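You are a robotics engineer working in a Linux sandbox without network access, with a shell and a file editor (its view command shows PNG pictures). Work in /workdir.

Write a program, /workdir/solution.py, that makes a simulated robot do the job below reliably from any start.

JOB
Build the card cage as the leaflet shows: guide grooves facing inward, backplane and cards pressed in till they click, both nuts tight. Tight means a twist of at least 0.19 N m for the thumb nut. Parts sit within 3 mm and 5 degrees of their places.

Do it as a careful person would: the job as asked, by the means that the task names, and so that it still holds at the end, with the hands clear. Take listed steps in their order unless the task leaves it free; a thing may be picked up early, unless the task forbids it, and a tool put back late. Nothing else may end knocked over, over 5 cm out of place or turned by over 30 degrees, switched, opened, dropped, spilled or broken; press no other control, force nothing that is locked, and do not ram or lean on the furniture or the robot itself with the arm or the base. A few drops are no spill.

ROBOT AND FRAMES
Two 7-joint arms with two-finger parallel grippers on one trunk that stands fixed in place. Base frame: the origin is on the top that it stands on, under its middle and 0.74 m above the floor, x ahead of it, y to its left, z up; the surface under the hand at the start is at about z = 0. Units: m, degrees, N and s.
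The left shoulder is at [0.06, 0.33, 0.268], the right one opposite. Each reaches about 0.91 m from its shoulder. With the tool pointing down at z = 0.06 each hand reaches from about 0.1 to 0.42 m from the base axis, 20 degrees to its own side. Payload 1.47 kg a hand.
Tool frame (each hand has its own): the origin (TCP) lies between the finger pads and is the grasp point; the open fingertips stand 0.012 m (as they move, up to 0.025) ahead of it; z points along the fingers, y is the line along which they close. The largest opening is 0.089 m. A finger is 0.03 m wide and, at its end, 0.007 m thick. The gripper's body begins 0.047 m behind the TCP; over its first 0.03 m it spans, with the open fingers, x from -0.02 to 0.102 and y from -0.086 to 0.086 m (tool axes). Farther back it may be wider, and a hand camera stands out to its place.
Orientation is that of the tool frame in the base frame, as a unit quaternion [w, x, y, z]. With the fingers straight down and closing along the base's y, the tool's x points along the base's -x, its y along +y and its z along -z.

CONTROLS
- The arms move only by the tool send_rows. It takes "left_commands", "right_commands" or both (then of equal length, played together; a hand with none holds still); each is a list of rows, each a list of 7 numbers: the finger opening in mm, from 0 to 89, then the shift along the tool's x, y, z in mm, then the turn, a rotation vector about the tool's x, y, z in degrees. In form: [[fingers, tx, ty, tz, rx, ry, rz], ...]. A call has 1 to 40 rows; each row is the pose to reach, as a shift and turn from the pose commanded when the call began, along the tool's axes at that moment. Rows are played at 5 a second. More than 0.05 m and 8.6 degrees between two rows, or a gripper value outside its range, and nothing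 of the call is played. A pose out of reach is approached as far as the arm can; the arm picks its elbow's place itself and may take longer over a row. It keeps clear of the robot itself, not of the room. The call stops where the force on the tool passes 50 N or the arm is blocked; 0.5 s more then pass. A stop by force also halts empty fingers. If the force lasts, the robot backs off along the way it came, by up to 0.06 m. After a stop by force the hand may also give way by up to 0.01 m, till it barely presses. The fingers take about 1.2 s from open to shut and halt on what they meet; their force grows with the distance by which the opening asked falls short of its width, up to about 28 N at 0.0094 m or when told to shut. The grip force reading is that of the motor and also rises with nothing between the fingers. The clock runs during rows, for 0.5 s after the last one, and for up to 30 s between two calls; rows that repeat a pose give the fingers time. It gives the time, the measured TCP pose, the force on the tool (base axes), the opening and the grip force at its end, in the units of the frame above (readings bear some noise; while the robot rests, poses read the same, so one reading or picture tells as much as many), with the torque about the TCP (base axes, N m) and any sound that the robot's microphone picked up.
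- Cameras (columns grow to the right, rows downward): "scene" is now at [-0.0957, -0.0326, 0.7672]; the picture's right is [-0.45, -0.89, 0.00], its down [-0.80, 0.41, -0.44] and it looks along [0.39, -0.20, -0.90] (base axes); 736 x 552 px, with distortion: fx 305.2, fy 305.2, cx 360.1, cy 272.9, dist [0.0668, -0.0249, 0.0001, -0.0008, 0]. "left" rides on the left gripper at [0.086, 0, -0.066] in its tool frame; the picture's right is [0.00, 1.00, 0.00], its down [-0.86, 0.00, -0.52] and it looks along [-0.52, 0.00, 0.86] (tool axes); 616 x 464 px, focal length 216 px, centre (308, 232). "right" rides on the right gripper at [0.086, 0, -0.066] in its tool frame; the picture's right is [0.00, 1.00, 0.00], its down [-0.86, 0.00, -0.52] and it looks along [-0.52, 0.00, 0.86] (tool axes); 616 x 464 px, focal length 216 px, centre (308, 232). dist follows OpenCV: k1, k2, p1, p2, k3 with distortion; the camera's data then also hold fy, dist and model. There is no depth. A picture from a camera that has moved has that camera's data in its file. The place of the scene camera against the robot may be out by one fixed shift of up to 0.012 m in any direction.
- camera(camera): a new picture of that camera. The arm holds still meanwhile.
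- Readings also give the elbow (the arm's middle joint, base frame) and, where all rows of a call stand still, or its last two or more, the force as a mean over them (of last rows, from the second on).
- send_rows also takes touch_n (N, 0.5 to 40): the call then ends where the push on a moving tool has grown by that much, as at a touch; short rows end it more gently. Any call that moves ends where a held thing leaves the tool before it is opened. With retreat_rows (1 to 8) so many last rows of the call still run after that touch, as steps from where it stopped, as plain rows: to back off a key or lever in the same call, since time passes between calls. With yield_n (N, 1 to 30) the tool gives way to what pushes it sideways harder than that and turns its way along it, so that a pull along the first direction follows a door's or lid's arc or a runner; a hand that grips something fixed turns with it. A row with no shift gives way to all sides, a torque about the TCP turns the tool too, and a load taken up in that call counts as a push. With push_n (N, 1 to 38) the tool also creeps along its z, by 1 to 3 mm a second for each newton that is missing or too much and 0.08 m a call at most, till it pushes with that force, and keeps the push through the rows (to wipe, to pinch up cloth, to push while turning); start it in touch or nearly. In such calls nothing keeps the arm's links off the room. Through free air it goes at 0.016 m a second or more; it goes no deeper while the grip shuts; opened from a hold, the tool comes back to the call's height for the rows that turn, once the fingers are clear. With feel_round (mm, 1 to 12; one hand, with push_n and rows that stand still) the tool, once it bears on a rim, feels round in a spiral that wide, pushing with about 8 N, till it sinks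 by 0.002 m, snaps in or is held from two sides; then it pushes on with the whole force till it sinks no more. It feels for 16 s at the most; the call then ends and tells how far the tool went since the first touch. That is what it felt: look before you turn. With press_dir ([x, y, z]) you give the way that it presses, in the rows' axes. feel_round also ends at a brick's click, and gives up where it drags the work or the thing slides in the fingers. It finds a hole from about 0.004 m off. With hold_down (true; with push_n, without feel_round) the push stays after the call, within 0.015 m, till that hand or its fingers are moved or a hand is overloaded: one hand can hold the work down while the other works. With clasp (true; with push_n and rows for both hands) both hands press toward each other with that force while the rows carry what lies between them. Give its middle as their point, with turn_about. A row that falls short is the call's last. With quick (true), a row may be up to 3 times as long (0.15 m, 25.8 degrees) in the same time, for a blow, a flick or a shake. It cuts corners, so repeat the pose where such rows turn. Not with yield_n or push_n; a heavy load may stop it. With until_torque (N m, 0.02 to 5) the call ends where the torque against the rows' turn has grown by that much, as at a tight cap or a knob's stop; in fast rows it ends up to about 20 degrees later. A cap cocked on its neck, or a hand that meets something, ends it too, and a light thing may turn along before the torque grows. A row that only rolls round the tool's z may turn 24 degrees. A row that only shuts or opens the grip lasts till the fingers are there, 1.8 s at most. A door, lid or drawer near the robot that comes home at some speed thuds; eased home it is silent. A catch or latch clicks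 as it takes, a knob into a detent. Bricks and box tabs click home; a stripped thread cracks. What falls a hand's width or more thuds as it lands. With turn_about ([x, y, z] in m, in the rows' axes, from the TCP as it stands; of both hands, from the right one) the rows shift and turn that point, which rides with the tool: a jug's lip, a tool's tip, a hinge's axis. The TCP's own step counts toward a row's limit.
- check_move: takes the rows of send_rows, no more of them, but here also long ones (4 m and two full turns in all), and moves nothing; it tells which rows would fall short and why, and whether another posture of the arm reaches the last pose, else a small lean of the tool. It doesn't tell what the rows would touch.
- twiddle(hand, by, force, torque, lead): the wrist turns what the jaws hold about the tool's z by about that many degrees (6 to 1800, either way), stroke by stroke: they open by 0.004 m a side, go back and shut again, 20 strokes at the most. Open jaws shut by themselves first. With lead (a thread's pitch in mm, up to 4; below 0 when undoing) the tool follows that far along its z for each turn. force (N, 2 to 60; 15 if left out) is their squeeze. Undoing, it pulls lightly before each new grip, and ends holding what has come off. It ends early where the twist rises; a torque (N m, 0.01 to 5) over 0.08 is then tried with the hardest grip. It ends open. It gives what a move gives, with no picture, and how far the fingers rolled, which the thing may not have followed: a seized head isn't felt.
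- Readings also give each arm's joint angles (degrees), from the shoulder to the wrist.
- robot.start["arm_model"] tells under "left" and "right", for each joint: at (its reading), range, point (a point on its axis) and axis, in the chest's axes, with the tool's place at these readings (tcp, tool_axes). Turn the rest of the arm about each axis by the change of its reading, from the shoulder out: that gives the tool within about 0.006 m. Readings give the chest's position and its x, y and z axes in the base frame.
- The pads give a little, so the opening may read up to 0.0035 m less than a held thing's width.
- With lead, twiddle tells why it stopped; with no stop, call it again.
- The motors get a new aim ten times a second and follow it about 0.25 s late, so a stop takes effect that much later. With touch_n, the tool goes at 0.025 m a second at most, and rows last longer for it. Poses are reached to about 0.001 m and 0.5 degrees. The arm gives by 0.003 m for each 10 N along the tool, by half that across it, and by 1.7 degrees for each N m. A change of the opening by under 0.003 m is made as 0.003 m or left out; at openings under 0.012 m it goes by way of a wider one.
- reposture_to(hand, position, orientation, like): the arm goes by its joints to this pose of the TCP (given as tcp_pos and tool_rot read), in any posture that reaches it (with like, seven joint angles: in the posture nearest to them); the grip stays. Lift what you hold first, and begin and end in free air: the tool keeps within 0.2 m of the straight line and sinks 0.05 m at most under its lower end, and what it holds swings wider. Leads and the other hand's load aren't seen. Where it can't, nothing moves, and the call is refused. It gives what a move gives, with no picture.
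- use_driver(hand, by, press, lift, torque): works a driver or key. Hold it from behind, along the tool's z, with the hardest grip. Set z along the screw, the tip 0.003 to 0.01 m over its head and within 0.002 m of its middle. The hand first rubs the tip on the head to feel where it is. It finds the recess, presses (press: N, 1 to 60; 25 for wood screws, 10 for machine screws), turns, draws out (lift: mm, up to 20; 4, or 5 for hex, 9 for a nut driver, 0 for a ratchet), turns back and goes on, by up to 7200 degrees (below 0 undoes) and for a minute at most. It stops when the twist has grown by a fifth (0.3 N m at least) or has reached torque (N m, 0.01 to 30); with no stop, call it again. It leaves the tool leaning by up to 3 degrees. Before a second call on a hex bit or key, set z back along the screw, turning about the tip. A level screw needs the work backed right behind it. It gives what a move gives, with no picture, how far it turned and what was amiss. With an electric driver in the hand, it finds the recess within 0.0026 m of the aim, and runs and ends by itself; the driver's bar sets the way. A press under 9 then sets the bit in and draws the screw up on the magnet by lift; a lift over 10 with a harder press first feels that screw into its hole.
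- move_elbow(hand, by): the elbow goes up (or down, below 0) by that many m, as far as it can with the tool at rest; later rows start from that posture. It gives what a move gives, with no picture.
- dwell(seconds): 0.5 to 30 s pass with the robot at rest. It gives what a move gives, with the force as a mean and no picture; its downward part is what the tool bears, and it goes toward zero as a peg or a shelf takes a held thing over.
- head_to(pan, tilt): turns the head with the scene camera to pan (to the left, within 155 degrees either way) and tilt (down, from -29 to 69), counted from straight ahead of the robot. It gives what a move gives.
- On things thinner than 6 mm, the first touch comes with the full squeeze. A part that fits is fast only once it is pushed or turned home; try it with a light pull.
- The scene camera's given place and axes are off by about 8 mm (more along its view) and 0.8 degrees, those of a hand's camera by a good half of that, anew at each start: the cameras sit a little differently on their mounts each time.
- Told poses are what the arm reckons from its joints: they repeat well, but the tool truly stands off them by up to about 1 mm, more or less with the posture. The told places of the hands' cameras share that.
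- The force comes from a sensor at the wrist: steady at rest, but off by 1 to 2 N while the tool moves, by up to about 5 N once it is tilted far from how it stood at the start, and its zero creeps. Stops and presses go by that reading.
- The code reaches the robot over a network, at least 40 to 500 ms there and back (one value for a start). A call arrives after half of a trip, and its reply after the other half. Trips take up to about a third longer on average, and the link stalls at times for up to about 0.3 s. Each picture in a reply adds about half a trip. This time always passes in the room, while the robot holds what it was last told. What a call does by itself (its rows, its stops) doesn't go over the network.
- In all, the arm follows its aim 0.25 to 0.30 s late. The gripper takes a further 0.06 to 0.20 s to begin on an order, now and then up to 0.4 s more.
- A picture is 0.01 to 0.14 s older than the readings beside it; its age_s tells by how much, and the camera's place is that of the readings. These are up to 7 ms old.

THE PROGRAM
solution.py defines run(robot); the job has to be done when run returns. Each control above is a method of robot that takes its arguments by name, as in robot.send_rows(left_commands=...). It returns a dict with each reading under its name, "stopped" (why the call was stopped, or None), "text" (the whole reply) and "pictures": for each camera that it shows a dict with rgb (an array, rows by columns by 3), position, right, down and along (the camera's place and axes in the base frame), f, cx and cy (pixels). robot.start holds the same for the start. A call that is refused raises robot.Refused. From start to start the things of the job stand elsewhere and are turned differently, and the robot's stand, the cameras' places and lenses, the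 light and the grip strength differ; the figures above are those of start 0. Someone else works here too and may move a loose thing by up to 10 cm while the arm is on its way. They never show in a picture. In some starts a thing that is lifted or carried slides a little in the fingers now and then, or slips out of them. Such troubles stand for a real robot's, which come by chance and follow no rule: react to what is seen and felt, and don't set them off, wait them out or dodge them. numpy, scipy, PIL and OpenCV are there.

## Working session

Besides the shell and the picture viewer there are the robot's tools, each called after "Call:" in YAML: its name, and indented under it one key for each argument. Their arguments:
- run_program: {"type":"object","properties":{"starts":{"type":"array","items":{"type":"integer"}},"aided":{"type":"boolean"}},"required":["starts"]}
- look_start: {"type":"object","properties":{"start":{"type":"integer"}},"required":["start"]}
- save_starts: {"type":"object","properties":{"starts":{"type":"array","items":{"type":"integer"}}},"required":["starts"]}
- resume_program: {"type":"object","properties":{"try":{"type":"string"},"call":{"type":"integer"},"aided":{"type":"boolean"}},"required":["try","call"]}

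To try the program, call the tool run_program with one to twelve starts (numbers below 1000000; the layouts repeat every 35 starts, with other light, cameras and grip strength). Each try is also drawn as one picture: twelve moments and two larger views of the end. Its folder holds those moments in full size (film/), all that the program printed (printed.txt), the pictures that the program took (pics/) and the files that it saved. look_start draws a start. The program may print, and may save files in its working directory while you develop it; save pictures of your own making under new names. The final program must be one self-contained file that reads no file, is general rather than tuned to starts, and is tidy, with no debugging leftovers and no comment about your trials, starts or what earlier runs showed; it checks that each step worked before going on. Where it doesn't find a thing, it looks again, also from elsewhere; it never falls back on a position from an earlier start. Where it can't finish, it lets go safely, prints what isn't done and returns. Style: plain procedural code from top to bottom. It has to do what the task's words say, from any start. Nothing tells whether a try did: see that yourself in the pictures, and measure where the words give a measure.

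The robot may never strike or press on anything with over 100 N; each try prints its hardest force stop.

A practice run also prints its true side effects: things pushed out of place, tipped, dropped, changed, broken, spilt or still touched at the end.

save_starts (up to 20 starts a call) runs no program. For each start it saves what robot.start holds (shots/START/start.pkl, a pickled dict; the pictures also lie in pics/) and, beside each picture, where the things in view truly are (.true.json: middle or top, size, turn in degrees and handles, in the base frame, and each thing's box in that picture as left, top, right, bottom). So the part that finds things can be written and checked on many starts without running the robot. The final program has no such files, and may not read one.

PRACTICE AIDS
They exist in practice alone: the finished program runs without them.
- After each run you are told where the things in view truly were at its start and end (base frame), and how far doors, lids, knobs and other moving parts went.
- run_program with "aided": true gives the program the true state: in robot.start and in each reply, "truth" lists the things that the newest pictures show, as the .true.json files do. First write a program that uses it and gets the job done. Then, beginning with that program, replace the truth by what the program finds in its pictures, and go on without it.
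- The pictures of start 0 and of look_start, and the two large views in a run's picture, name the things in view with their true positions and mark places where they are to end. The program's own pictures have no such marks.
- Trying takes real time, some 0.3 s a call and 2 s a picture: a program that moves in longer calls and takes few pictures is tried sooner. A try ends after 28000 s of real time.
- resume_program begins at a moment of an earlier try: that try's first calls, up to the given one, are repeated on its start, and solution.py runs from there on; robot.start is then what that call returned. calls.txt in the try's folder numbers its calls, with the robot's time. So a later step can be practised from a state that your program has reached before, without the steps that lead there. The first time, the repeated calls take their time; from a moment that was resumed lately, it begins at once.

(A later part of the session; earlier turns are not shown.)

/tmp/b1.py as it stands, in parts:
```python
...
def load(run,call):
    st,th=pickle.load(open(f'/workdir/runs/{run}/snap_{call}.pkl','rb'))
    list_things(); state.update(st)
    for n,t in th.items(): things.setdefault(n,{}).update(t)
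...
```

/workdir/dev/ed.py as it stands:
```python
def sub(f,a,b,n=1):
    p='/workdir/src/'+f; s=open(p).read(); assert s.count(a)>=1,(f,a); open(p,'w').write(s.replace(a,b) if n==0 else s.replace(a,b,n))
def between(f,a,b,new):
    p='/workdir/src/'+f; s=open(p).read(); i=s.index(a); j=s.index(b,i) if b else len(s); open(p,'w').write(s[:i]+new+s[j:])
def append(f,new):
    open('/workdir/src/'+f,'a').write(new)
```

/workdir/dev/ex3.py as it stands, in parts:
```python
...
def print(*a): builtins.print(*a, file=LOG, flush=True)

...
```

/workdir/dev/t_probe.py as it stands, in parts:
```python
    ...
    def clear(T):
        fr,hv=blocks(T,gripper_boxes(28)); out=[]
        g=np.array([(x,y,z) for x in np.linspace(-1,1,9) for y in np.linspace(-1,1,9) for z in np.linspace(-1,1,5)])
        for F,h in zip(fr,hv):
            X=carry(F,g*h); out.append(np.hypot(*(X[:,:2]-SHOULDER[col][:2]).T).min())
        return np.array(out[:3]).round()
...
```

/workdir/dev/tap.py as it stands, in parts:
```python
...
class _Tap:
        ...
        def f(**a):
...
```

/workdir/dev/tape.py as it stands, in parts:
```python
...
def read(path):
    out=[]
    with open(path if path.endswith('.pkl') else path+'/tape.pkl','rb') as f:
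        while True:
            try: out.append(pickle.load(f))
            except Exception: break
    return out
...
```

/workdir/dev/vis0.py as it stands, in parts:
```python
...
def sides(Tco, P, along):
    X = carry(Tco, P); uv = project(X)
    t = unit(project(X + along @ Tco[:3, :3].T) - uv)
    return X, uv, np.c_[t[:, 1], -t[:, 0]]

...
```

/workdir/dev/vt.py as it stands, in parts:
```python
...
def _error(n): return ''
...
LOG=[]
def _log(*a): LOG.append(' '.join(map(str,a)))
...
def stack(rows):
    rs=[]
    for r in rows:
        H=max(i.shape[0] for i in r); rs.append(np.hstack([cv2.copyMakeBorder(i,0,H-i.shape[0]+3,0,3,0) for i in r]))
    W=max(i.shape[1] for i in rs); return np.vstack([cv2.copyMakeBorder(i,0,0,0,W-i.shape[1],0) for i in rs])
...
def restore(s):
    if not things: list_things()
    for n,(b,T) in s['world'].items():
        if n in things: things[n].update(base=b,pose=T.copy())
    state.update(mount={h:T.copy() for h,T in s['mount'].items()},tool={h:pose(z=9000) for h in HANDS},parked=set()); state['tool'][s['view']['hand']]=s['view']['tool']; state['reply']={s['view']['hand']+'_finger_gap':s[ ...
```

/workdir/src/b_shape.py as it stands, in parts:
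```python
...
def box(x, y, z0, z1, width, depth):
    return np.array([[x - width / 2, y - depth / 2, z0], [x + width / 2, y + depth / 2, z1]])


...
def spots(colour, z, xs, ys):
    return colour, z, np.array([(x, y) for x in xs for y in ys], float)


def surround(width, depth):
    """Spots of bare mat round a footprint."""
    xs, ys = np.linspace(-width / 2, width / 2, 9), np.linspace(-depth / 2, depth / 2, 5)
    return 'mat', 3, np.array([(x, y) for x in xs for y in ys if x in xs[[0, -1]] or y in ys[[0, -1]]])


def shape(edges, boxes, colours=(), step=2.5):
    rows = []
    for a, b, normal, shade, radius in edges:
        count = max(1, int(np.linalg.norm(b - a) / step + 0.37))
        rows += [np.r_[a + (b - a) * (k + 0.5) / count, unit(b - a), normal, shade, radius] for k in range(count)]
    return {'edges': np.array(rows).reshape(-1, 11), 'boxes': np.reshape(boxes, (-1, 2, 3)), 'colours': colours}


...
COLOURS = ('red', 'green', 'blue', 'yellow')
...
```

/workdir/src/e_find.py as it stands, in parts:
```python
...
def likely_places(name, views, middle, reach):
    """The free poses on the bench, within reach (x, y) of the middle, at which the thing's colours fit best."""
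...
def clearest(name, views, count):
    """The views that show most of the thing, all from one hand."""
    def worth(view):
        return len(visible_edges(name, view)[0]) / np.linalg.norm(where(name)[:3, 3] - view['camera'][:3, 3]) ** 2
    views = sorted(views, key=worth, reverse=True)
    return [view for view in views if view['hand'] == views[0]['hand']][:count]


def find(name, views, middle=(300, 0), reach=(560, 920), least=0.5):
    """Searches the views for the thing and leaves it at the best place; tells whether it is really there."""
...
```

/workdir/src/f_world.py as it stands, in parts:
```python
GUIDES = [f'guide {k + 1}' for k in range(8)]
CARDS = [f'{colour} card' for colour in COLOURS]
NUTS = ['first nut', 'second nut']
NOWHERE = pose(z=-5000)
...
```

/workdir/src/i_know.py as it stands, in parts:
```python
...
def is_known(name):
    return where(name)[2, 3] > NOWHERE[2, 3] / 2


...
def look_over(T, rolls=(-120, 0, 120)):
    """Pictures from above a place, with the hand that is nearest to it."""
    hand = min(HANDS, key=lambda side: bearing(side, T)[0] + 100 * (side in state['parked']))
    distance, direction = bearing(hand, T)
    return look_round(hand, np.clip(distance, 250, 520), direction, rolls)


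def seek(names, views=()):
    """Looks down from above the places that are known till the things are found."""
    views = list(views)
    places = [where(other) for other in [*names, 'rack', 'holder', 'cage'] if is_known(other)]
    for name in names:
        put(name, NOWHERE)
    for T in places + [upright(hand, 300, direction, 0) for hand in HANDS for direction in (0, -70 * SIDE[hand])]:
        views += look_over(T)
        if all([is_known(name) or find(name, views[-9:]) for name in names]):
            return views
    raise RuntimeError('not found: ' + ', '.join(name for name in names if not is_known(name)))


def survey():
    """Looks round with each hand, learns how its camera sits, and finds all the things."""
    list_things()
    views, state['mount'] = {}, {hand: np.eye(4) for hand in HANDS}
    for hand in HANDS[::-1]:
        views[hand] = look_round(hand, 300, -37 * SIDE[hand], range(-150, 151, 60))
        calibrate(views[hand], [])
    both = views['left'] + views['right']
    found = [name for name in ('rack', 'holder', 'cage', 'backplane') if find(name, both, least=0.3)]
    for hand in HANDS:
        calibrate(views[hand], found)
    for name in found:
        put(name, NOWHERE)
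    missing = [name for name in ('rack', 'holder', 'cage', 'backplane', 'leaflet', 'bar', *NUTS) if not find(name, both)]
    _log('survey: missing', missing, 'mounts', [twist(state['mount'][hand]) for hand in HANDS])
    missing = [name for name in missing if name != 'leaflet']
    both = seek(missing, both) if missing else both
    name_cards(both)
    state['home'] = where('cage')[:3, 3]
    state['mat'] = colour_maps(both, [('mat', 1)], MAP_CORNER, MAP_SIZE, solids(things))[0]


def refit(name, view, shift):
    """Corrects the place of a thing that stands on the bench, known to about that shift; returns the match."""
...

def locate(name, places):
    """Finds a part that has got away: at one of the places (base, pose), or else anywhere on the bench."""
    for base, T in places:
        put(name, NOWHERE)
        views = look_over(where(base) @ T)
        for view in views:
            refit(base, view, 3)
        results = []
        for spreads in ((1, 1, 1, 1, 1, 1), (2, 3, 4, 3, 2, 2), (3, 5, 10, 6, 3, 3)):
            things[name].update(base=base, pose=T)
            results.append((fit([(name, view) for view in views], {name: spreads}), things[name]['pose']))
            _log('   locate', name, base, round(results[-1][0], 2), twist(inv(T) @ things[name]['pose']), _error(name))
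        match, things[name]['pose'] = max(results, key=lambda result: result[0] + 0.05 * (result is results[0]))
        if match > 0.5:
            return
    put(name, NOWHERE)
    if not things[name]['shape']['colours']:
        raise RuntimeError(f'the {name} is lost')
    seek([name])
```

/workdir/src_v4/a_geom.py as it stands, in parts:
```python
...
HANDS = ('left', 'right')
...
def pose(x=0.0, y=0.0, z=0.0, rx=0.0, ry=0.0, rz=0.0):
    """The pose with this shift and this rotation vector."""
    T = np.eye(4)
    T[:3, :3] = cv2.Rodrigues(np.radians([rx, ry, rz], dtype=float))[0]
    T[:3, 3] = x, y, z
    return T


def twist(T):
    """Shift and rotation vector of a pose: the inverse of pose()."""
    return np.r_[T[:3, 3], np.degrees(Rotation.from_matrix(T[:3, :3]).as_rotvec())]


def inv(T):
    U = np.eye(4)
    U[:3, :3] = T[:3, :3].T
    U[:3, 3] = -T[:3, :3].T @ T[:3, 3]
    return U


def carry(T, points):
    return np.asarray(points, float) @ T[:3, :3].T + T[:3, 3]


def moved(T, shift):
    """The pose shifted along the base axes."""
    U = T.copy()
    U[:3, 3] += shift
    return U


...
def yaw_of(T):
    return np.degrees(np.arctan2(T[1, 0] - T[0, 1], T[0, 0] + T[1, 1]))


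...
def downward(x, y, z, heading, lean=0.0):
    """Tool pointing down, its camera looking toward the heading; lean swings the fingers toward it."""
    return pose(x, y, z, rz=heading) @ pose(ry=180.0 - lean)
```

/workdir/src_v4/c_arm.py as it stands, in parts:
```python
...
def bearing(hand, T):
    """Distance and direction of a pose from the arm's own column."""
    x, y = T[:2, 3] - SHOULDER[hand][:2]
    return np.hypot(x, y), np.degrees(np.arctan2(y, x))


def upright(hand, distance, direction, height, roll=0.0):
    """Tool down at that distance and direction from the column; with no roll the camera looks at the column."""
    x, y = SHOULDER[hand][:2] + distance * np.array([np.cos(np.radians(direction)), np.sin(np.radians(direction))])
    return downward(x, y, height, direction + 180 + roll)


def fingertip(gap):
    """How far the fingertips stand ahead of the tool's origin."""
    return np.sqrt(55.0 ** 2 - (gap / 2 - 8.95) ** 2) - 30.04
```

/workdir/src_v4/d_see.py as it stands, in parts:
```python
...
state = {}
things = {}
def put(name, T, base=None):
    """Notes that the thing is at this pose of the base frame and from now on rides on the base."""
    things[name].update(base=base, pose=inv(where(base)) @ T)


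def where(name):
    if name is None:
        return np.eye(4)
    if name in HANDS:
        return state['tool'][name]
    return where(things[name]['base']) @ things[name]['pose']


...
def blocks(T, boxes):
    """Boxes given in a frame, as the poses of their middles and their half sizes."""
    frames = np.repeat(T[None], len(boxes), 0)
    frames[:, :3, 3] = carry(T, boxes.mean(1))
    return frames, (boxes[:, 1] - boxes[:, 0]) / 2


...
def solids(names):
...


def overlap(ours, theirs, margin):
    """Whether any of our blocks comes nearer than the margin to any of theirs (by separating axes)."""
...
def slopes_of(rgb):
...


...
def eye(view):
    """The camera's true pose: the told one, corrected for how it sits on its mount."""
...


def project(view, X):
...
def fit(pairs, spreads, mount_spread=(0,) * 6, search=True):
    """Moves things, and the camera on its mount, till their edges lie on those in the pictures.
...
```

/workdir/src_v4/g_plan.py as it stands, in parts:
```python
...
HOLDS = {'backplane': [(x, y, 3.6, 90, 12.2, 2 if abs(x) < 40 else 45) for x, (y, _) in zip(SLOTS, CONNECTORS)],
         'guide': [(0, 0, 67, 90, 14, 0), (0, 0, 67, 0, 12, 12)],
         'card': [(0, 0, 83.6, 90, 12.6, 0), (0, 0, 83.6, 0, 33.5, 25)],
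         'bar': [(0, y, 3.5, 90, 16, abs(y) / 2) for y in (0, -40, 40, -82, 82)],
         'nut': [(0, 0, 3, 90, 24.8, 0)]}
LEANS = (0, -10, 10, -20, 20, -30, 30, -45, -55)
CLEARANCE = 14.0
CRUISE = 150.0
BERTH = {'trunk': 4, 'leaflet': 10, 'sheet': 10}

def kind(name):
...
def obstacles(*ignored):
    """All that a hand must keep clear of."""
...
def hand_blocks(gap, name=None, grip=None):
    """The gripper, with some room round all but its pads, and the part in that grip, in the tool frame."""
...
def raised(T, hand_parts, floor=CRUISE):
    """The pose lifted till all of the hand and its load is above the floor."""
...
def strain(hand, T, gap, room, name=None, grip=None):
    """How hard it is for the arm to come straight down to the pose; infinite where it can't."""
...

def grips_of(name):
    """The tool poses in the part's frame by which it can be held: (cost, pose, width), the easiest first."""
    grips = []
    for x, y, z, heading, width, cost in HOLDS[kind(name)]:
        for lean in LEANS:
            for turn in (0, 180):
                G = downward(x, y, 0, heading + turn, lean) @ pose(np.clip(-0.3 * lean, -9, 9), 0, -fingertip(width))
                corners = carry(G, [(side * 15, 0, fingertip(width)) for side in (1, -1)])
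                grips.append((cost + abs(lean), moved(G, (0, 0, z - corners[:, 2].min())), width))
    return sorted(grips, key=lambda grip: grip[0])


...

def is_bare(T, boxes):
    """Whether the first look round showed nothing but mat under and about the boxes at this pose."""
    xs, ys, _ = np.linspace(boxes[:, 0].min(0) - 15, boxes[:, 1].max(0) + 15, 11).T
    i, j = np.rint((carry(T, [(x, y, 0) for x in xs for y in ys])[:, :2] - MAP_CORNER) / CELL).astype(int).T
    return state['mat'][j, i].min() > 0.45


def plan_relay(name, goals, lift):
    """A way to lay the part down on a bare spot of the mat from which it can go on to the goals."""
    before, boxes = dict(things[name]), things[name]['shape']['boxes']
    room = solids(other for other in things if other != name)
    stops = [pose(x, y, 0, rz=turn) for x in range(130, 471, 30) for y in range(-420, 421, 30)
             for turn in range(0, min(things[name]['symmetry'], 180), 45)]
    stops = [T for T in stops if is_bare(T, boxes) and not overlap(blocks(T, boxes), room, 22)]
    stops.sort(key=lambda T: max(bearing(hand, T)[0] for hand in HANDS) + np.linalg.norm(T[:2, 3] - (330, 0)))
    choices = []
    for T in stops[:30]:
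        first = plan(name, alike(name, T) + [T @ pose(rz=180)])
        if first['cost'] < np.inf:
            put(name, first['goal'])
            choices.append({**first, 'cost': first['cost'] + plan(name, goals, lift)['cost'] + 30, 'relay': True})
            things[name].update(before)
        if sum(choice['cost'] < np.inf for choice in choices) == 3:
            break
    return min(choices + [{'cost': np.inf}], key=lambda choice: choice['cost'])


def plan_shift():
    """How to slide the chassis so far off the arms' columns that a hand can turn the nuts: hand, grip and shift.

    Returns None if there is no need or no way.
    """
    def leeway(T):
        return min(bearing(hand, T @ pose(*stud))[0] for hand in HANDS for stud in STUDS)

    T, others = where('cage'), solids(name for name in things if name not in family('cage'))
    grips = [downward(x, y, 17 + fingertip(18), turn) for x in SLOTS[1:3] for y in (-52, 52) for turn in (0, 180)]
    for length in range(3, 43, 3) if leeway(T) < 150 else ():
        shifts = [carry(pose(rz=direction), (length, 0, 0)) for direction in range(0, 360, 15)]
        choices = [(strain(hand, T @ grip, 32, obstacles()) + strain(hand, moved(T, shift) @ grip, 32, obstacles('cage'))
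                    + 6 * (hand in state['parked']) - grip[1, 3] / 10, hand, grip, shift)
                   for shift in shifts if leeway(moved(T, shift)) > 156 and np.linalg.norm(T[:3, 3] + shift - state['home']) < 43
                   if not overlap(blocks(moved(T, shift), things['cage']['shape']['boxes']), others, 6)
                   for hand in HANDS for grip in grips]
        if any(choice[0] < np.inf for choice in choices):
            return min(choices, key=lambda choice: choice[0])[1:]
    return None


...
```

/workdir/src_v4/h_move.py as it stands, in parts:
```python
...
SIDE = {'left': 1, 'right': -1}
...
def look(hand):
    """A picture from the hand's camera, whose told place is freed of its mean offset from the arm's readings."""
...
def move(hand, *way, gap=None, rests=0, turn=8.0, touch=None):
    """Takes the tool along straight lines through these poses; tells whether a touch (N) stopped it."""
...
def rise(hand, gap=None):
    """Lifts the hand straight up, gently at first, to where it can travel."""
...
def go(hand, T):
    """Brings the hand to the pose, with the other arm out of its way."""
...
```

```bash
cd /workdir && python3 - <<'E'
import sys; sys.path.insert(0,'dev')
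from ed import *
# ---- planning
sub('g_plan.py',"""LEANS = (0, -10, 10, -20, 20, -30, 30, -45, -55)
""","""LEANS = (0, -10, 10, -20, 20, -30, 30, -45, -55)
# For a part that lies on its side: the point (along the part, above the mat) for the edge of the fingertips.
LYING_HOLDS = {'guide': (70, 7), 'card': (85.5, 16.5), 'nut': (4, 12.5)}
""")
between('g_plan.py',"def grips_of(name):","def is_bare(",'''def is_lying(name):
    return things[name]['base'] == 'spot' and where(name)[2, 2] < 0.5


def grips_of(name):
    """The tool poses in the part's frame by which it can be held: (cost, pose, width), the easiest first."""
    grips = []
    for x, y, z, heading, width, cost in HOLDS[kind(name)]:
        for lean in LEANS:
            for turn in (0, 180):
                G = downward(x, y, 0, heading + turn, lean) @ pose(np.clip(-0.3 * lean, -9, 9), 0, -fingertip(width))
                corners = carry(G, [(side * 15, 0, fingertip(width)) for side in (1, -1)])
                grips.append((cost + abs(lean), moved(G, (0, 0, z - corners[:, 2].min())), width))
    return sorted(grips, key=lambda grip: grip[0])


def lying_grips(name):
    """The same for a part that lies on its side: slanting from its top end, so that it can be turned upright."""
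    T, (along, height), grips = where(name), LYING_HOLDS[kind(name)], []
    ground = pose(*T[:2, 3], 0, rz=np.degrees(np.arctan2(T[1, 2], T[0, 2])))
    width = next(width for *_, heading, width, _ in HOLDS[kind(name)] if abs((T @ pose(rz=heading))[2, 1]) < 0.5)
    for cost, heading, lean in ((0, 0, -60), (0, 0, -45), (15, 180, 30)):
        G = ground @ downward(along, 0, height, heading, lean)
        grips.append((cost, inv(T) @ G @ pose((1.5 - height + 15 * abs(G[2, 0])) / G[2, 0], 0, -fingertip(width)), width))
    return grips


def alike(name, T):
    """The poses in which the part lies just as at T."""
    if T[2, 2] < 0.5:
        return [T] + [T @ pose(z=14, rx=180)] * (name in NUTS)
    return [T @ pose(rz=turn) for turn in range(0, 360, max(things[name]['symmetry'], 30))]


def plan(name, goals, lift=0.0):
    """The easiest way to bring the part to one of the goals; its cost is infinite if there is none.

    lift is how far above the goal the hand lets go. A grip that was tried before counts as harder.
    """
    room, best = obstacles(name), {'cost': np.inf}
    for number, (cost, grip, width) in enumerate(lying_grips(name) if is_lying(name) else grips_of(name)):
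        if cost > best['cost']:
            break
        opening = width + CLEARANCE
        for hand in HANDS:
            take, T = min(((strain(hand, T @ grip, opening, room, name, grip), T) for T in alike(name, where(name))),
                          key=lambda choice: choice[0])
            for goal in goals if take < np.inf else []:
                give = strain(hand, moved(goal @ grip, (0, 0, lift)), opening, room, name, grip)
                total = cost + take + give + 6 * (hand in state['parked']) + 12 * things[name]['tried'].count((hand, number))
                if total < best['cost']:
                    best = dict(cost=total, hand=hand, start=T, goal=goal, grip=grip, width=width, number=number)
    return best


def is_hemmed_in(name):
    """Whether a loose part can't be picked up any more once the cage is filled."""
    things['filling'] = {'shape': shape([], [box(0, 0, 0, 110, 150, 126)]), 'pose': np.eye(4), 'base': 'cage'}
    cost = plan(name, alike(name, where(name)))['cost']
    del things['filling']
    return cost == np.inf


''')
between('g_plan.py',"def plan_relay(","def plan_shift(",'''def plan_relay(name, goals, lift):
    """A way to stand the part on a bare spot of the mat from which it can go on to the goals."""
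    before, boxes = dict(things[name]), things[name]['shape']['boxes']
    room = solids(other for other in things if other != name)
    stops = [pose(x, y, 0, rz=turn) for x in range(130, 531, 30) for y in range(-540, 541, 30)
             for turn in range(0, min(things[name]['symmetry'], 180), 45)]
    stops = [T for T in stops if is_bare(T, boxes) and not overlap(blocks(T, boxes), room, 22)]
    stops.sort(key=lambda T: max(bearing(hand, T)[0] for hand in HANDS) + np.linalg.norm(T[:2, 3] - (330, 0)))
    choices = []
    for T in stops[:30] + stops[30::len(stops) // 60 + 1]:
        first = plan(name, alike(name, T) + [T @ pose(rz=180)], 8 * (name in NUTS and is_lying(name)))
        if first['cost'] < np.inf:
            put(name, first['goal'])
            second = np.inf if is_hemmed_in(name) else plan(name, goals, lift)['cost']
            choices.append({**first, 'cost': first['cost'] + second + 30, 'relay': True})
            things[name].update(before)
        if sum(choice['cost'] < np.inf for choice in choices) == 3:
            break
    return min(choices + [{'cost': np.inf}], key=lambda choice: choice['cost'])


''')
# ---- knowing
between('i_know.py',"def seek(names, views=()):","def survey():",'''def lookouts():
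    """The places from above which all of the bench can be seen."""
    places = [where(name) for name in ('rack', 'holder', 'cage') if is_known(name)]
    return places + [upright(hand, 300, direction, 0) for hand in HANDS for direction in (0, -70 * SIDE[hand])]


def seek(names, views=()):
    """Looks down from above where the things were, and then elsewhere, till they are found."""
    views = list(views)
    places = [where(name) for name in names if is_known(name)]
    for name in names:
        put(name, NOWHERE)
    for T in places + lookouts():
        views += look_over(T)
        if all([is_known(name) or find(name, views[-9:]) for name in names]):
            return views
    raise RuntimeError('not found: ' + ', '.join(name for name in names if not is_known(name)))


''')
between('i_know.py',"def locate(name, places):",None,'''def rests(name):
    """How a part may come to rest on a spot of the mat: the spots of colour and the poses that show them."""
    ways = [(things[name]['shape']['colours'], [pose(rz=turn) for turn in range(0, 360, 30 if name in GUIDES else 360)])]
    if name in GUIDES:
        ways.append(([spots('white', 10, range(-36, 37, 12), (-2, 2)), surround(116, 44)],
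                     [pose(z=7 - (turn % 180 > 0), rz=end) @ pose(-44, ry=90) @ pose(rz=turn)
                      for end in (0, 180) for turn in range(0, 360, 90)]))
    if name in NUTS:
        ways.append(([spots('yellow', 17, (-3, 3), (-5, 5)), surround(50, 56)],
                     [pose(z=12.5, rz=turn) @ pose(-7, ry=90) @ pose(rz=90) for turn in range(0, 180, 20)]))
    if name in CARDS:
        colour = COLOURS[CARDS.index(name)]
        ways = [([spots('covered', 8, (-32, 0, 24), (-44, -22, 0, 22, 44)), spots(colour, 16, (39, 43), (-10, 0, 10)),
                  spots('mat', 8, (44,), (-42, -32, 32, 42)), surround(134, 140)],
                 [pose(z=z, ry=tilt) @ pose(z=-48.5, rz=turn) for z, tilt in ((8.7, 88), (6.2, 83)) for turn in (0, 180)])]
    return ways


def find_resting(name, views, middle=(300, 0), reach=(560, 920)):
    """Searches the views for a part in each way that it may rest on the mat; leaves it at the best, gives the match."""
    results = [(0.0, NOWHERE, np.eye(4))]
    for things['spot']['shape']['colours'], poses in rests(name):
        things[name]['base'] = 'spot'
        for _, T in likely_places('spot', views, middle, reach)[:2]:
            for things[name]['pose'] in poses:
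                put('spot', T)
                pairs = [('spot', view) for view in clearest('spot', views, 4)]
                fit(pairs, {'spot': (4, 4, 0, 0, 0, 5)})
                match = fit(pairs, {'spot': (1, 1, 0.7, 0.3, 0.3, 1)})
                results.append((match, where('spot'), things[name]['pose']))
                _log('   rest', name, round(match, 2), twist(where(name)), _error(name))
    match, things['spot']['pose'], things[name]['pose'] = max(results, key=lambda result: result[0])
    return match


def top_of(name):
    return carry(where(name), things[name]['shape']['boxes'].reshape(-1, 3))[:, 2].max()


def look_closely(name):
    """Pictures of a part on its spot from as low as a hand gets, from up to four sides."""
    room, poses = obstacles(name), {hand: [] for hand in HANDS}
    for hand in HANDS:
        for heading in range(0, 360, 90):
            heights = [where('spot') @ pose(rz=heading) @ downward(-30, 0, top_of(name) + z, 0) for z in (35, 70, 110, 150)]
            poses[hand] += [T for T in heights if strain(hand, T, 70, room) < np.inf][:1]
    hand, views = max(HANDS, key=lambda side: len(poses[side]) - 0.5 * (side in state['parked'])), []
    for T in poses[hand]:
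        go(hand, raised(T, hand_blocks(70)))
        move(hand, T, gap=70, rests=2)
        views.append(look(hand))
        rise(hand)
    return views


def search(name, near):
    """Looks for a fallen part near a place and then all over the bench, and finds out how it rests."""
    views = []
    for T in [near] + lookouts():
        put(name, NOWHERE)
        views += look_over(T)
        if find_resting(name, views[-9:]) > 0.35:
            if find_resting(name, look_closely(name) or views[-3:], where('spot')[:2, 3], (24, 24)) > 0.5:
                _log('FOUND', name, twist(where(name)), _error(name))
                return
    put(name, NOWHERE)
    raise RuntimeError(f'the {name} is not found')


def locate(name, places, near):
    """Finds a part that has got away: at one of the places (base, pose), or else on the mat."""
    for base, T in places:
        put(name, NOWHERE)
        views = look_over(where(base) @ T)
        for view in views:
            refit(base, view, 3)
        results = []
        for spreads in ((1, 1, 1, 1, 1, 1), (2, 3, 4, 3, 2, 2), (3, 5, 10, 6, 3, 3)):
            things[name].update(base=base, pose=T)
            results.append((fit([(name, view) for view in views], {name: spreads}), things[name]['pose']))
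            _log('   locate', name, base, round(results[-1][0], 2), twist(inv(T) @ things[name]['pose']), _error(name))
        match, things[name]['pose'] = max(results, key=lambda result: result[0] + 0.05 * (result is results[0]))
        if match > 0.5:
            return
    search(name, near)
''')
E
cat > /tmp/b9.py <<'E'
import sys; sys.path.insert(0,'/workdir/dev')
from vt import *
np.set_printoptions(precision=1,suppress=True,linewidth=200)
D=pickle.load(open('dev/drops.pkl','rb'))
for x in D:
    for s in x['shots']: s['view']['slopes']=slopes_of(s['view']['rgb'])
    restore(x['shots'][0]); name=x['name']; t=x['truth']; V=[s['view'] for s in x['shots']]
    LOG.clear(); t0=time.time(); m=find_resting(name,V[:3]); h={'guide':44,'card':48.5,'nut':7}[kind(name)]
    c=carry(where(name),(0,0,h)); n1=len(LOG); t1=time.time()-t0
    LOG.clear(); m2=find_resting(name,V[3:],where('spot')[:2,3],(24,24)) if m>0 else 0; c2=carry(where(name),(0,0,h))
    print(x['run'][-2:],name,t['tilt'],t['yaw'],f'far {m:.2f}',c-np.array(t['centre'])*1000,n1,f'{t1:.0f}s near {m2:.2f}',c2-np.array(t['centre'])*1000,f'tilt {np.degrees(np.arccos(where(name)[2,2])):.0f} yaw {yaw_of(where(name)):.0f}',' '.join(l.split()[3][1:] for l in LOG),flush=True)
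E
python3 /tmp/b9.py
```

```text
t1 guide 1 90 -79.0 far 0.94 [ 1.7 -0.2  0.2] 40 2s near 0.84 [ 1.4 -0.1 -0.1] tilt 90 yaw 18 .16 .08 .16 .12 .07 .14 .15 .08 .15 .12 .08 .18 .14 .09 .15 .14 .09 .18 .14 .08 .16 .13 .09 .16 .84 .67 .84 .67 .81 .65 .81 .66 .81 .65 .81 .66 .82 .78 .82 .78
12 guide 1 0 95.0 far 0.54 [258.8  15.8 -36.9] 40 2s near 0.44 [266.   22.4 -36.5] tilt 90 yaw 86 .38 .4 .44 .41 .39 .39 .39 .39 .35 .38 .35 .38 .38 .36 .43 .42
12 red card 88 -152.0 far 0.84 [-1.1 -0.5 -1.7] 8 1s near 0.86 [ 0.1  0.  -0.1] tilt 88 yaw 28 .86 .86 .77 .77 .17 .11 .16 .15
23 guide 1 90 13.0 far 0.79 [-0.6  0.2  0.4] 40 3s near 0.89 [-0.6  0.2 -0.2] tilt 90 yaw 110 .88 .75 .88 .75 .88 .77 .88 .77 .89 .78 .89 .78 .88 .75 .88 .75
23 red card 88 -140.0 far 0.83 [-0.1 -0.6 -1.5] 8 1s near 0.18 [-1.4 -2.  -2.8] tilt 83 yaw 100 .13 .14 .18 .17 .17 .15 .14 .14
23 guide 2 90 46.0 far 0.90 [-1.2  0.5  0.6] 40 3s near 0.78 [-1.6  0.5 -0.1] tilt 90 yaw 143 .78 .73 .78 .73 .75 .71 .74 .71 .75 .71 .74 .71 .78 .73 .78 .73
23 first nut 0 167.0 far 0.95 [-87.1 -30.2  -0.8] 20 1s near 0.89 [-87.2 -30.2  -1.4] tilt 0 yaw -1 .89 .89 .39 .31 .36 .41 .46 .39 .09 .19 .19 .39 .28 .29 .17 .54 .33 .36 .3 .4
23 guide 3 0 80.0 far 0.78 [-218.7  258.7  -38.3] 40 2s near 0.88 [-218.7  260.   -37.4] tilt 90 yaw 110 .09 .14 .11 .09 .1 .13 .09 .14 .14 .08 .12 .12 .08 .14 .13 .08 .12 .13 .09 .15 .13 .08 .12 .13 .87 .86 .87 .86 .77 .76 .78 .76 .78 .76 .78 .76 .88 .86 .88 .86
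23 blue card 88 114.0 far 0.82 [-0.4  0.2 -0.1] 8 1s near 0.84 [-0.3 -0.  -0.6] tilt 88 yaw -66 .84 .84 .68 .68 .1 .13 .12 .14
t7 guide 1 1 144.0 far 0.67 [-58.8 292.  -38.2] 40 2s near 0.73 [-50.8 291.9 -38.2] tilt 90 yaw -90 .01 .02 .05 .01 .02 .05 .01 .0 .02 .01 .0 .06 .01 .02 .03 .01 .01 .01 .0 .02 .02 .01 .0 .01 .7 .69 .7 .69 .73 .73 .73 .73 .62 .62 .62 .62 .62 .63 .62 .63
t7 red card 83 3.0 far 0.83 [-1.1 -0.6  0. ] 8 1s near 0.40 [ 8.1 -2.   1.9] tilt 88 yaw -2 .18 .19 .14 .18 .4 .34 .3 .31
t7 guide 2 90 -152.0 far 0.82 [ 0.2 -2.3 -0.1] 40 3s near 0.74 [-0.1 -2.6  0.4] tilt 90 yaw -69 .13 .15 .16 .14 .14 .17 .12 .09 .14 .09 .12 .18 .11 .12 .12 .09 .13 .14 .13 .14 .16 .14 .15 .16 .73 .7 .73 .7 .69 .67 .69 .64 .69 .67 .68 .63 .74 .71 .74 .71
```

```bash
cd /workdir && cat > /tmp/c1.py <<'E'
exec(open('/tmp/b9.py').read().split('for x in D')[0])
for x in D:
    for s in x['shots']: s['view']['slopes']=slopes_of(s['view']['rgb'])
    restore(x['shots'][0]); name=x['name']; t=x['truth']; V=[s['view'] for s in x['shots']]
    out=[]
    for things['spot']['shape']['colours'],poses in rests(name):
        things[name]['base']='spot'; things[name]['pose']=poses[0]
        out.append(' '.join(f"{m:.2f}@{np.linalg.norm(T[:2,3]-np.array(t['centre'][:2])*1000):.0f}/{yaw_of(T):.0f}" for m,T in likely_places('spot',V[:3],(300,0),(560,920))))
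    print(x['run'][-2:],name,t['tilt'],t['yaw'],' | '.join(out))
E
python3 /tmp/c1.py
```

```text
t1 guide 1 90 -79.0 0.97@429/-135 0.97@429/45 0.97@429/125 0.97@429/-55 0.97@428/155 | 0.95@6/-155 0.95@6/25
12 guide 1 0 95.0 0.97@371/90 0.97@371/0 0.97@371/180 0.97@371/-90 0.97@1/170 | 0.73@260/90 0.71@260/-90 0.69@512/95 0.69@512/-85 0.68@136/0
12 red card 88 -152.0 0.99@2/-150 0.97@4/85 0.93@8/55 0.91@11/-35 0.88@2/-75
23 guide 1 90 13.0 0.97@307/90 0.97@307/180 0.97@307/-90 0.97@307/0 0.97@301/-90 | 0.99@2/-65 0.99@2/115
23 red card 88 -140.0 0.94@8/95 0.87@4/-140 0.86@7/65 0.82@4/145 0.81@7/-25
23 guide 2 90 46.0 0.97@224/0 0.97@224/180 0.97@231/0 0.97@231/180 0.96@222/180 | 0.99@7/140 0.99@7/-40 0.99@99/115 0.99@99/-65
23 first nut 0 167.0 0.99@94/-170 0.99@94/10 0.99@94/95 0.99@94/-85 0.99@94/50 | 0.99@94/-170 0.99@94/10 0.99@92/120 0.99@92/-60 0.99@94/85
23 guide 3 0 80.0 0.97@376/115 0.97@376/-65 0.97@376/-155 0.97@376/25 0.97@376/65 | 0.98@341/110 0.98@341/-70 0.97@445/145 0.97@445/-35
23 blue card 88 114.0 0.99@1/115 0.98@4/-20 0.97@1/-130 0.96@7/-175 0.95@3/10
t7 guide 1 1 144.0 0.98@247/180 0.98@247/0 0.98@247/-90 0.98@247/90 0.98@246/180 | 0.70@285/0 0.70@286/0 0.70@280/0 0.69@297/0 0.69@299/0
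t7 red card 83 3.0 0.87@3/-55 0.86@5/-175 0.86@3/-110 0.85@13/-15 0.84@4/75
t7 guide 2 90 -152.0 0.98@264/180 0.98@264/0 0.98@264/90 0.98@264/-90 0.97@260/90 | 0.98@4/-65 0.98@4/115
```

```bash
cd /workdir && python3 - <<'E'
import sys; sys.path.insert(0,'dev')
from ed import *
between('i_know.py',"def rests(name):","def top_of(",'''def rests(name):
    """How a part may come to rest on a spot of the mat: the spots of colour, and the poses that show them."""
    ways = [(things[name]['shape']['colours'], [pose(rz=turn) for turn in range(0, 360, 30 if name in GUIDES else 360)])]
    if name in GUIDES:
        ways.append(([spots('white', 10, range(-36, 37, 12), (-2, 2)), surround(116, 44)],
                     [pose(z=7 - (turn % 180 > 0), rz=end) @ pose(-44, ry=90) @ pose(rz=turn)
                      for end in (0, 180) for turn in range(0, 360, 90)]))
    if name in NUTS:
        ways.append(([spots('yellow', 17, (-3, 3), (-5, 5)), surround(50, 56)],
                     [pose(z=12.5, rz=turn) @ pose(-7, ry=90) @ pose(rz=90) for turn in range(0, 180, 15)]))
    if name in CARDS:
        ways = [([spots('covered', 8, (-33, 24), (-44, -34, 34, 44)), spots('vivid', 16, (40, 44), (-10, 0, 10)),
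                  spots('mat', 8, (-48, 44), (-48, -40, 40, 48)), surround(124, 130)],
                 [pose(z=z, ry=tilt) @ pose(z=-48.5, rz=turn) for z, tilt in ((8.7, 88), (6.2, 83)) for turn in (0, 180)])]
    return ways


def fit_rest(name, views, T, poses):
    """Leaves the part on the spot near T, in that of the poses which the views bear out best; returns the match."""
    results = []
    for rest in poses:
        put('spot', T)
        things[name].update(base='spot', pose=rest)
        pairs = [('spot', view) for view in clearest('spot', views, 4)]
        fit(pairs, {'spot': (5, 5, 0, 0, 0, 5)})
        results.append((fit(pairs, {'spot': (1, 1, 0.7, 0.3, 0.3, 1)}), where('spot'), rest))
    _log('   rest', name, np.array([result[0] for result in results]), twist(T)[[0, 1, 5]])
    match, things['spot']['pose'], things[name]['pose'] = max(results, key=lambda result: result[0])
    return match


''')
between('i_know.py',"def search(name, near):","def locate(",'''def search(name, near):
    """Looks for a fallen part near a place and then all over the bench, and finds out how it rests."""
    views = []
    for place, reach in [(near, 160)] + [(T, 400) for T in [near] + lookouts()]:
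        put(name, NOWHERE)
        views += look_over(place, (-120, 0, 120) if reach < 400 else (-60, 60, 150))
        finds = []
        for things['spot']['shape']['colours'], poses in rests(name):
            for colour_match, T in likely_places('spot', views[-6:], place[:2, 3], (reach, reach)):
                match = fit_rest(name, views[-6:], T, poses[:3])
                finds += [(colour_match + match, where('spot'), things[name]['pose'], poses)] * (match > 0.4)
        if finds:
            _, T, rest, poses = max(finds, key=lambda one: one[0])
            put('spot', T)
            things[name].update(base='spot', pose=rest)
            if fit_rest(name, look_closely(name) or views[-3:], T, poses) > 0.55:
                _log('FOUND', name, twist(where(name)), _error(name))
                return
    put(name, NOWHERE)
    raise RuntimeError(f'the {name} is not found')


''')
E
cat > /tmp/c2.py <<'E'
exec(open('/tmp/b9.py').read().split('for x in D')[0])
ims=[]
for x in D:
    for s in x['shots']: s['view']['slopes']=slopes_of(s['view']['rgb'])
    restore(x['shots'][0]); name=x['name']; t=x['truth']; V=[s['view'] for s in x['shots']]; h={'guide':44,'card':48.5,'nut':7}[kind(name)]
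    finds=[]; put(name,NOWHERE)
    for things['spot']['shape']['colours'],poses in rests(name):
        for cm,T in likely_places('spot',V[:3],x['xy'],(160,160)):
            m=fit_rest(name,V[:3],T,poses[:3]); finds.append((cm+m,cm,m,where('spot'),poses))
    finds.sort(key=lambda f:-f[0]); LOG.clear()
    m=fit_rest(name,V[3:],finds[0][3],finds[0][4])
    print(x['run'][-2:],name,t['tilt'],t['yaw'],' '.join(f'{f[1]:.2f}/{f[2]:.2f}' for f in finds[:6]),'|',carry(where(name),(0,0,h))-np.array(t['centre'])*1000,f'yaw {yaw_of(where(name)):.0f}',[round(float(v),2) for v in [m]], flush=True)
    if 'card' in name:
        v=V[3]; U=inv(eye(v))@where(name); k=3
        ys,zs=np.meshgrid(np.arange(-60*k,60*k)/k,np.arange(105*k,-8*k,-1)/k); up=np.sign(where(name)[2,0])
        im=cv2.remap(v['rgb'][:,:,::-1].copy(),project(v,carry(U,np.dstack([ys*0,ys,zs]))).astype(np.float32),None,cv2.INTER_CUBIC)
        cv2.putText(im,f'x up {up} tilt {t["tilt"]}',(5,15),0,.5,(255,255,255))
        for y in range(-50,51,10): cv2.line(im,((y+60)*k,105*k),((y+60)*k,108*k+6*(y==0)),(255,255,255))
        ims.append(im)
cv2.imwrite('/tmp/o.png',stack([ims]))
E
python3 /tmp/c2.py
```

```text
t1 guide 1 90 -79.0 0.95/0.94 0.95/0.92 0.73/0.33 0.73/0.31 0.70/0.31 0.72/0.28 | [ 1.4 -0.1 -0.1] yaw 18 [0.83]
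12 guide 1 0 95.0 0.97/0.70 0.97/0.62 0.96/0.59 0.97/0.52 0.97/0.49 0.67/0.44 | [ 0.1  0.3 -0.3] yaw 95 [0.86]
12 red card 88 -152.0 0.99/0.84 0.99/0.22 0.90/0.25 0.89/0.24 0.92/0.20 | [0.1 0.1 0. ] yaw -152 [0.86]
23 guide 1 90 13.0 0.99/0.78 0.99/0.77 0.65/0.45 0.66/0.42 0.65/0.42 0.66/0.40 | [-0.6  0.2 -0.1] yaw 110 [0.88]
23 red card 88 -140.0 0.88/0.83 0.81/0.60 0.93/0.23 0.82/0.25 | [ 0.9  0.2 -0. ] yaw 40 [0.8]
23 guide 2 90 46.0 0.99/0.90 0.99/0.90 0.99/0.78 0.99/0.77 0.83/0.06 0.83/0.06 | [-1.7  0.5  0.1] yaw 143 [0.78]
23 first nut 0 167.0 0.99/0.96 0.99/0.96 0.99/0.96 0.99/0.95 0.99/0.95 0.99/0.81 | [-87.2 -30.2  -2.2] yaw 94 [0.95]
23 guide 3 0 80.0 0.91/0.80 0.92/0.62 0.92/0.62 0.92/0.60 0.92/0.57 | [-0.5 -0.1 -0.2] yaw 84 [0.78]
23 blue card 88 114.0 0.99/0.82 0.92/0.52 0.96/0.23 0.95/0.23 0.94/0.22 | [-0.3 -0.1 -0.6] yaw 114 [0.84]
t7 guide 1 1 144.0 0.94/0.74 0.94/0.68 0.95/0.64 0.94/0.63 0.95/0.62 0.58/0.13 | [ 0.2 -0.3 -0.3] yaw 145 [0.79]
t7 red card 83 3.0 0.91/0.83 0.88/0.27 0.90/0.23 0.84/0.23 0.86/0.19 | [-0.7 -0.3 -1.3] yaw -177 [0.85]
t7 guide 2 90 -152.0 0.98/0.82 0.98/0.77 0.77/0.24 0.77/0.19 0.74/0.19 0.74/0.17 | [-0.1 -2.6  0.4] yaw -69 [0.74]
```

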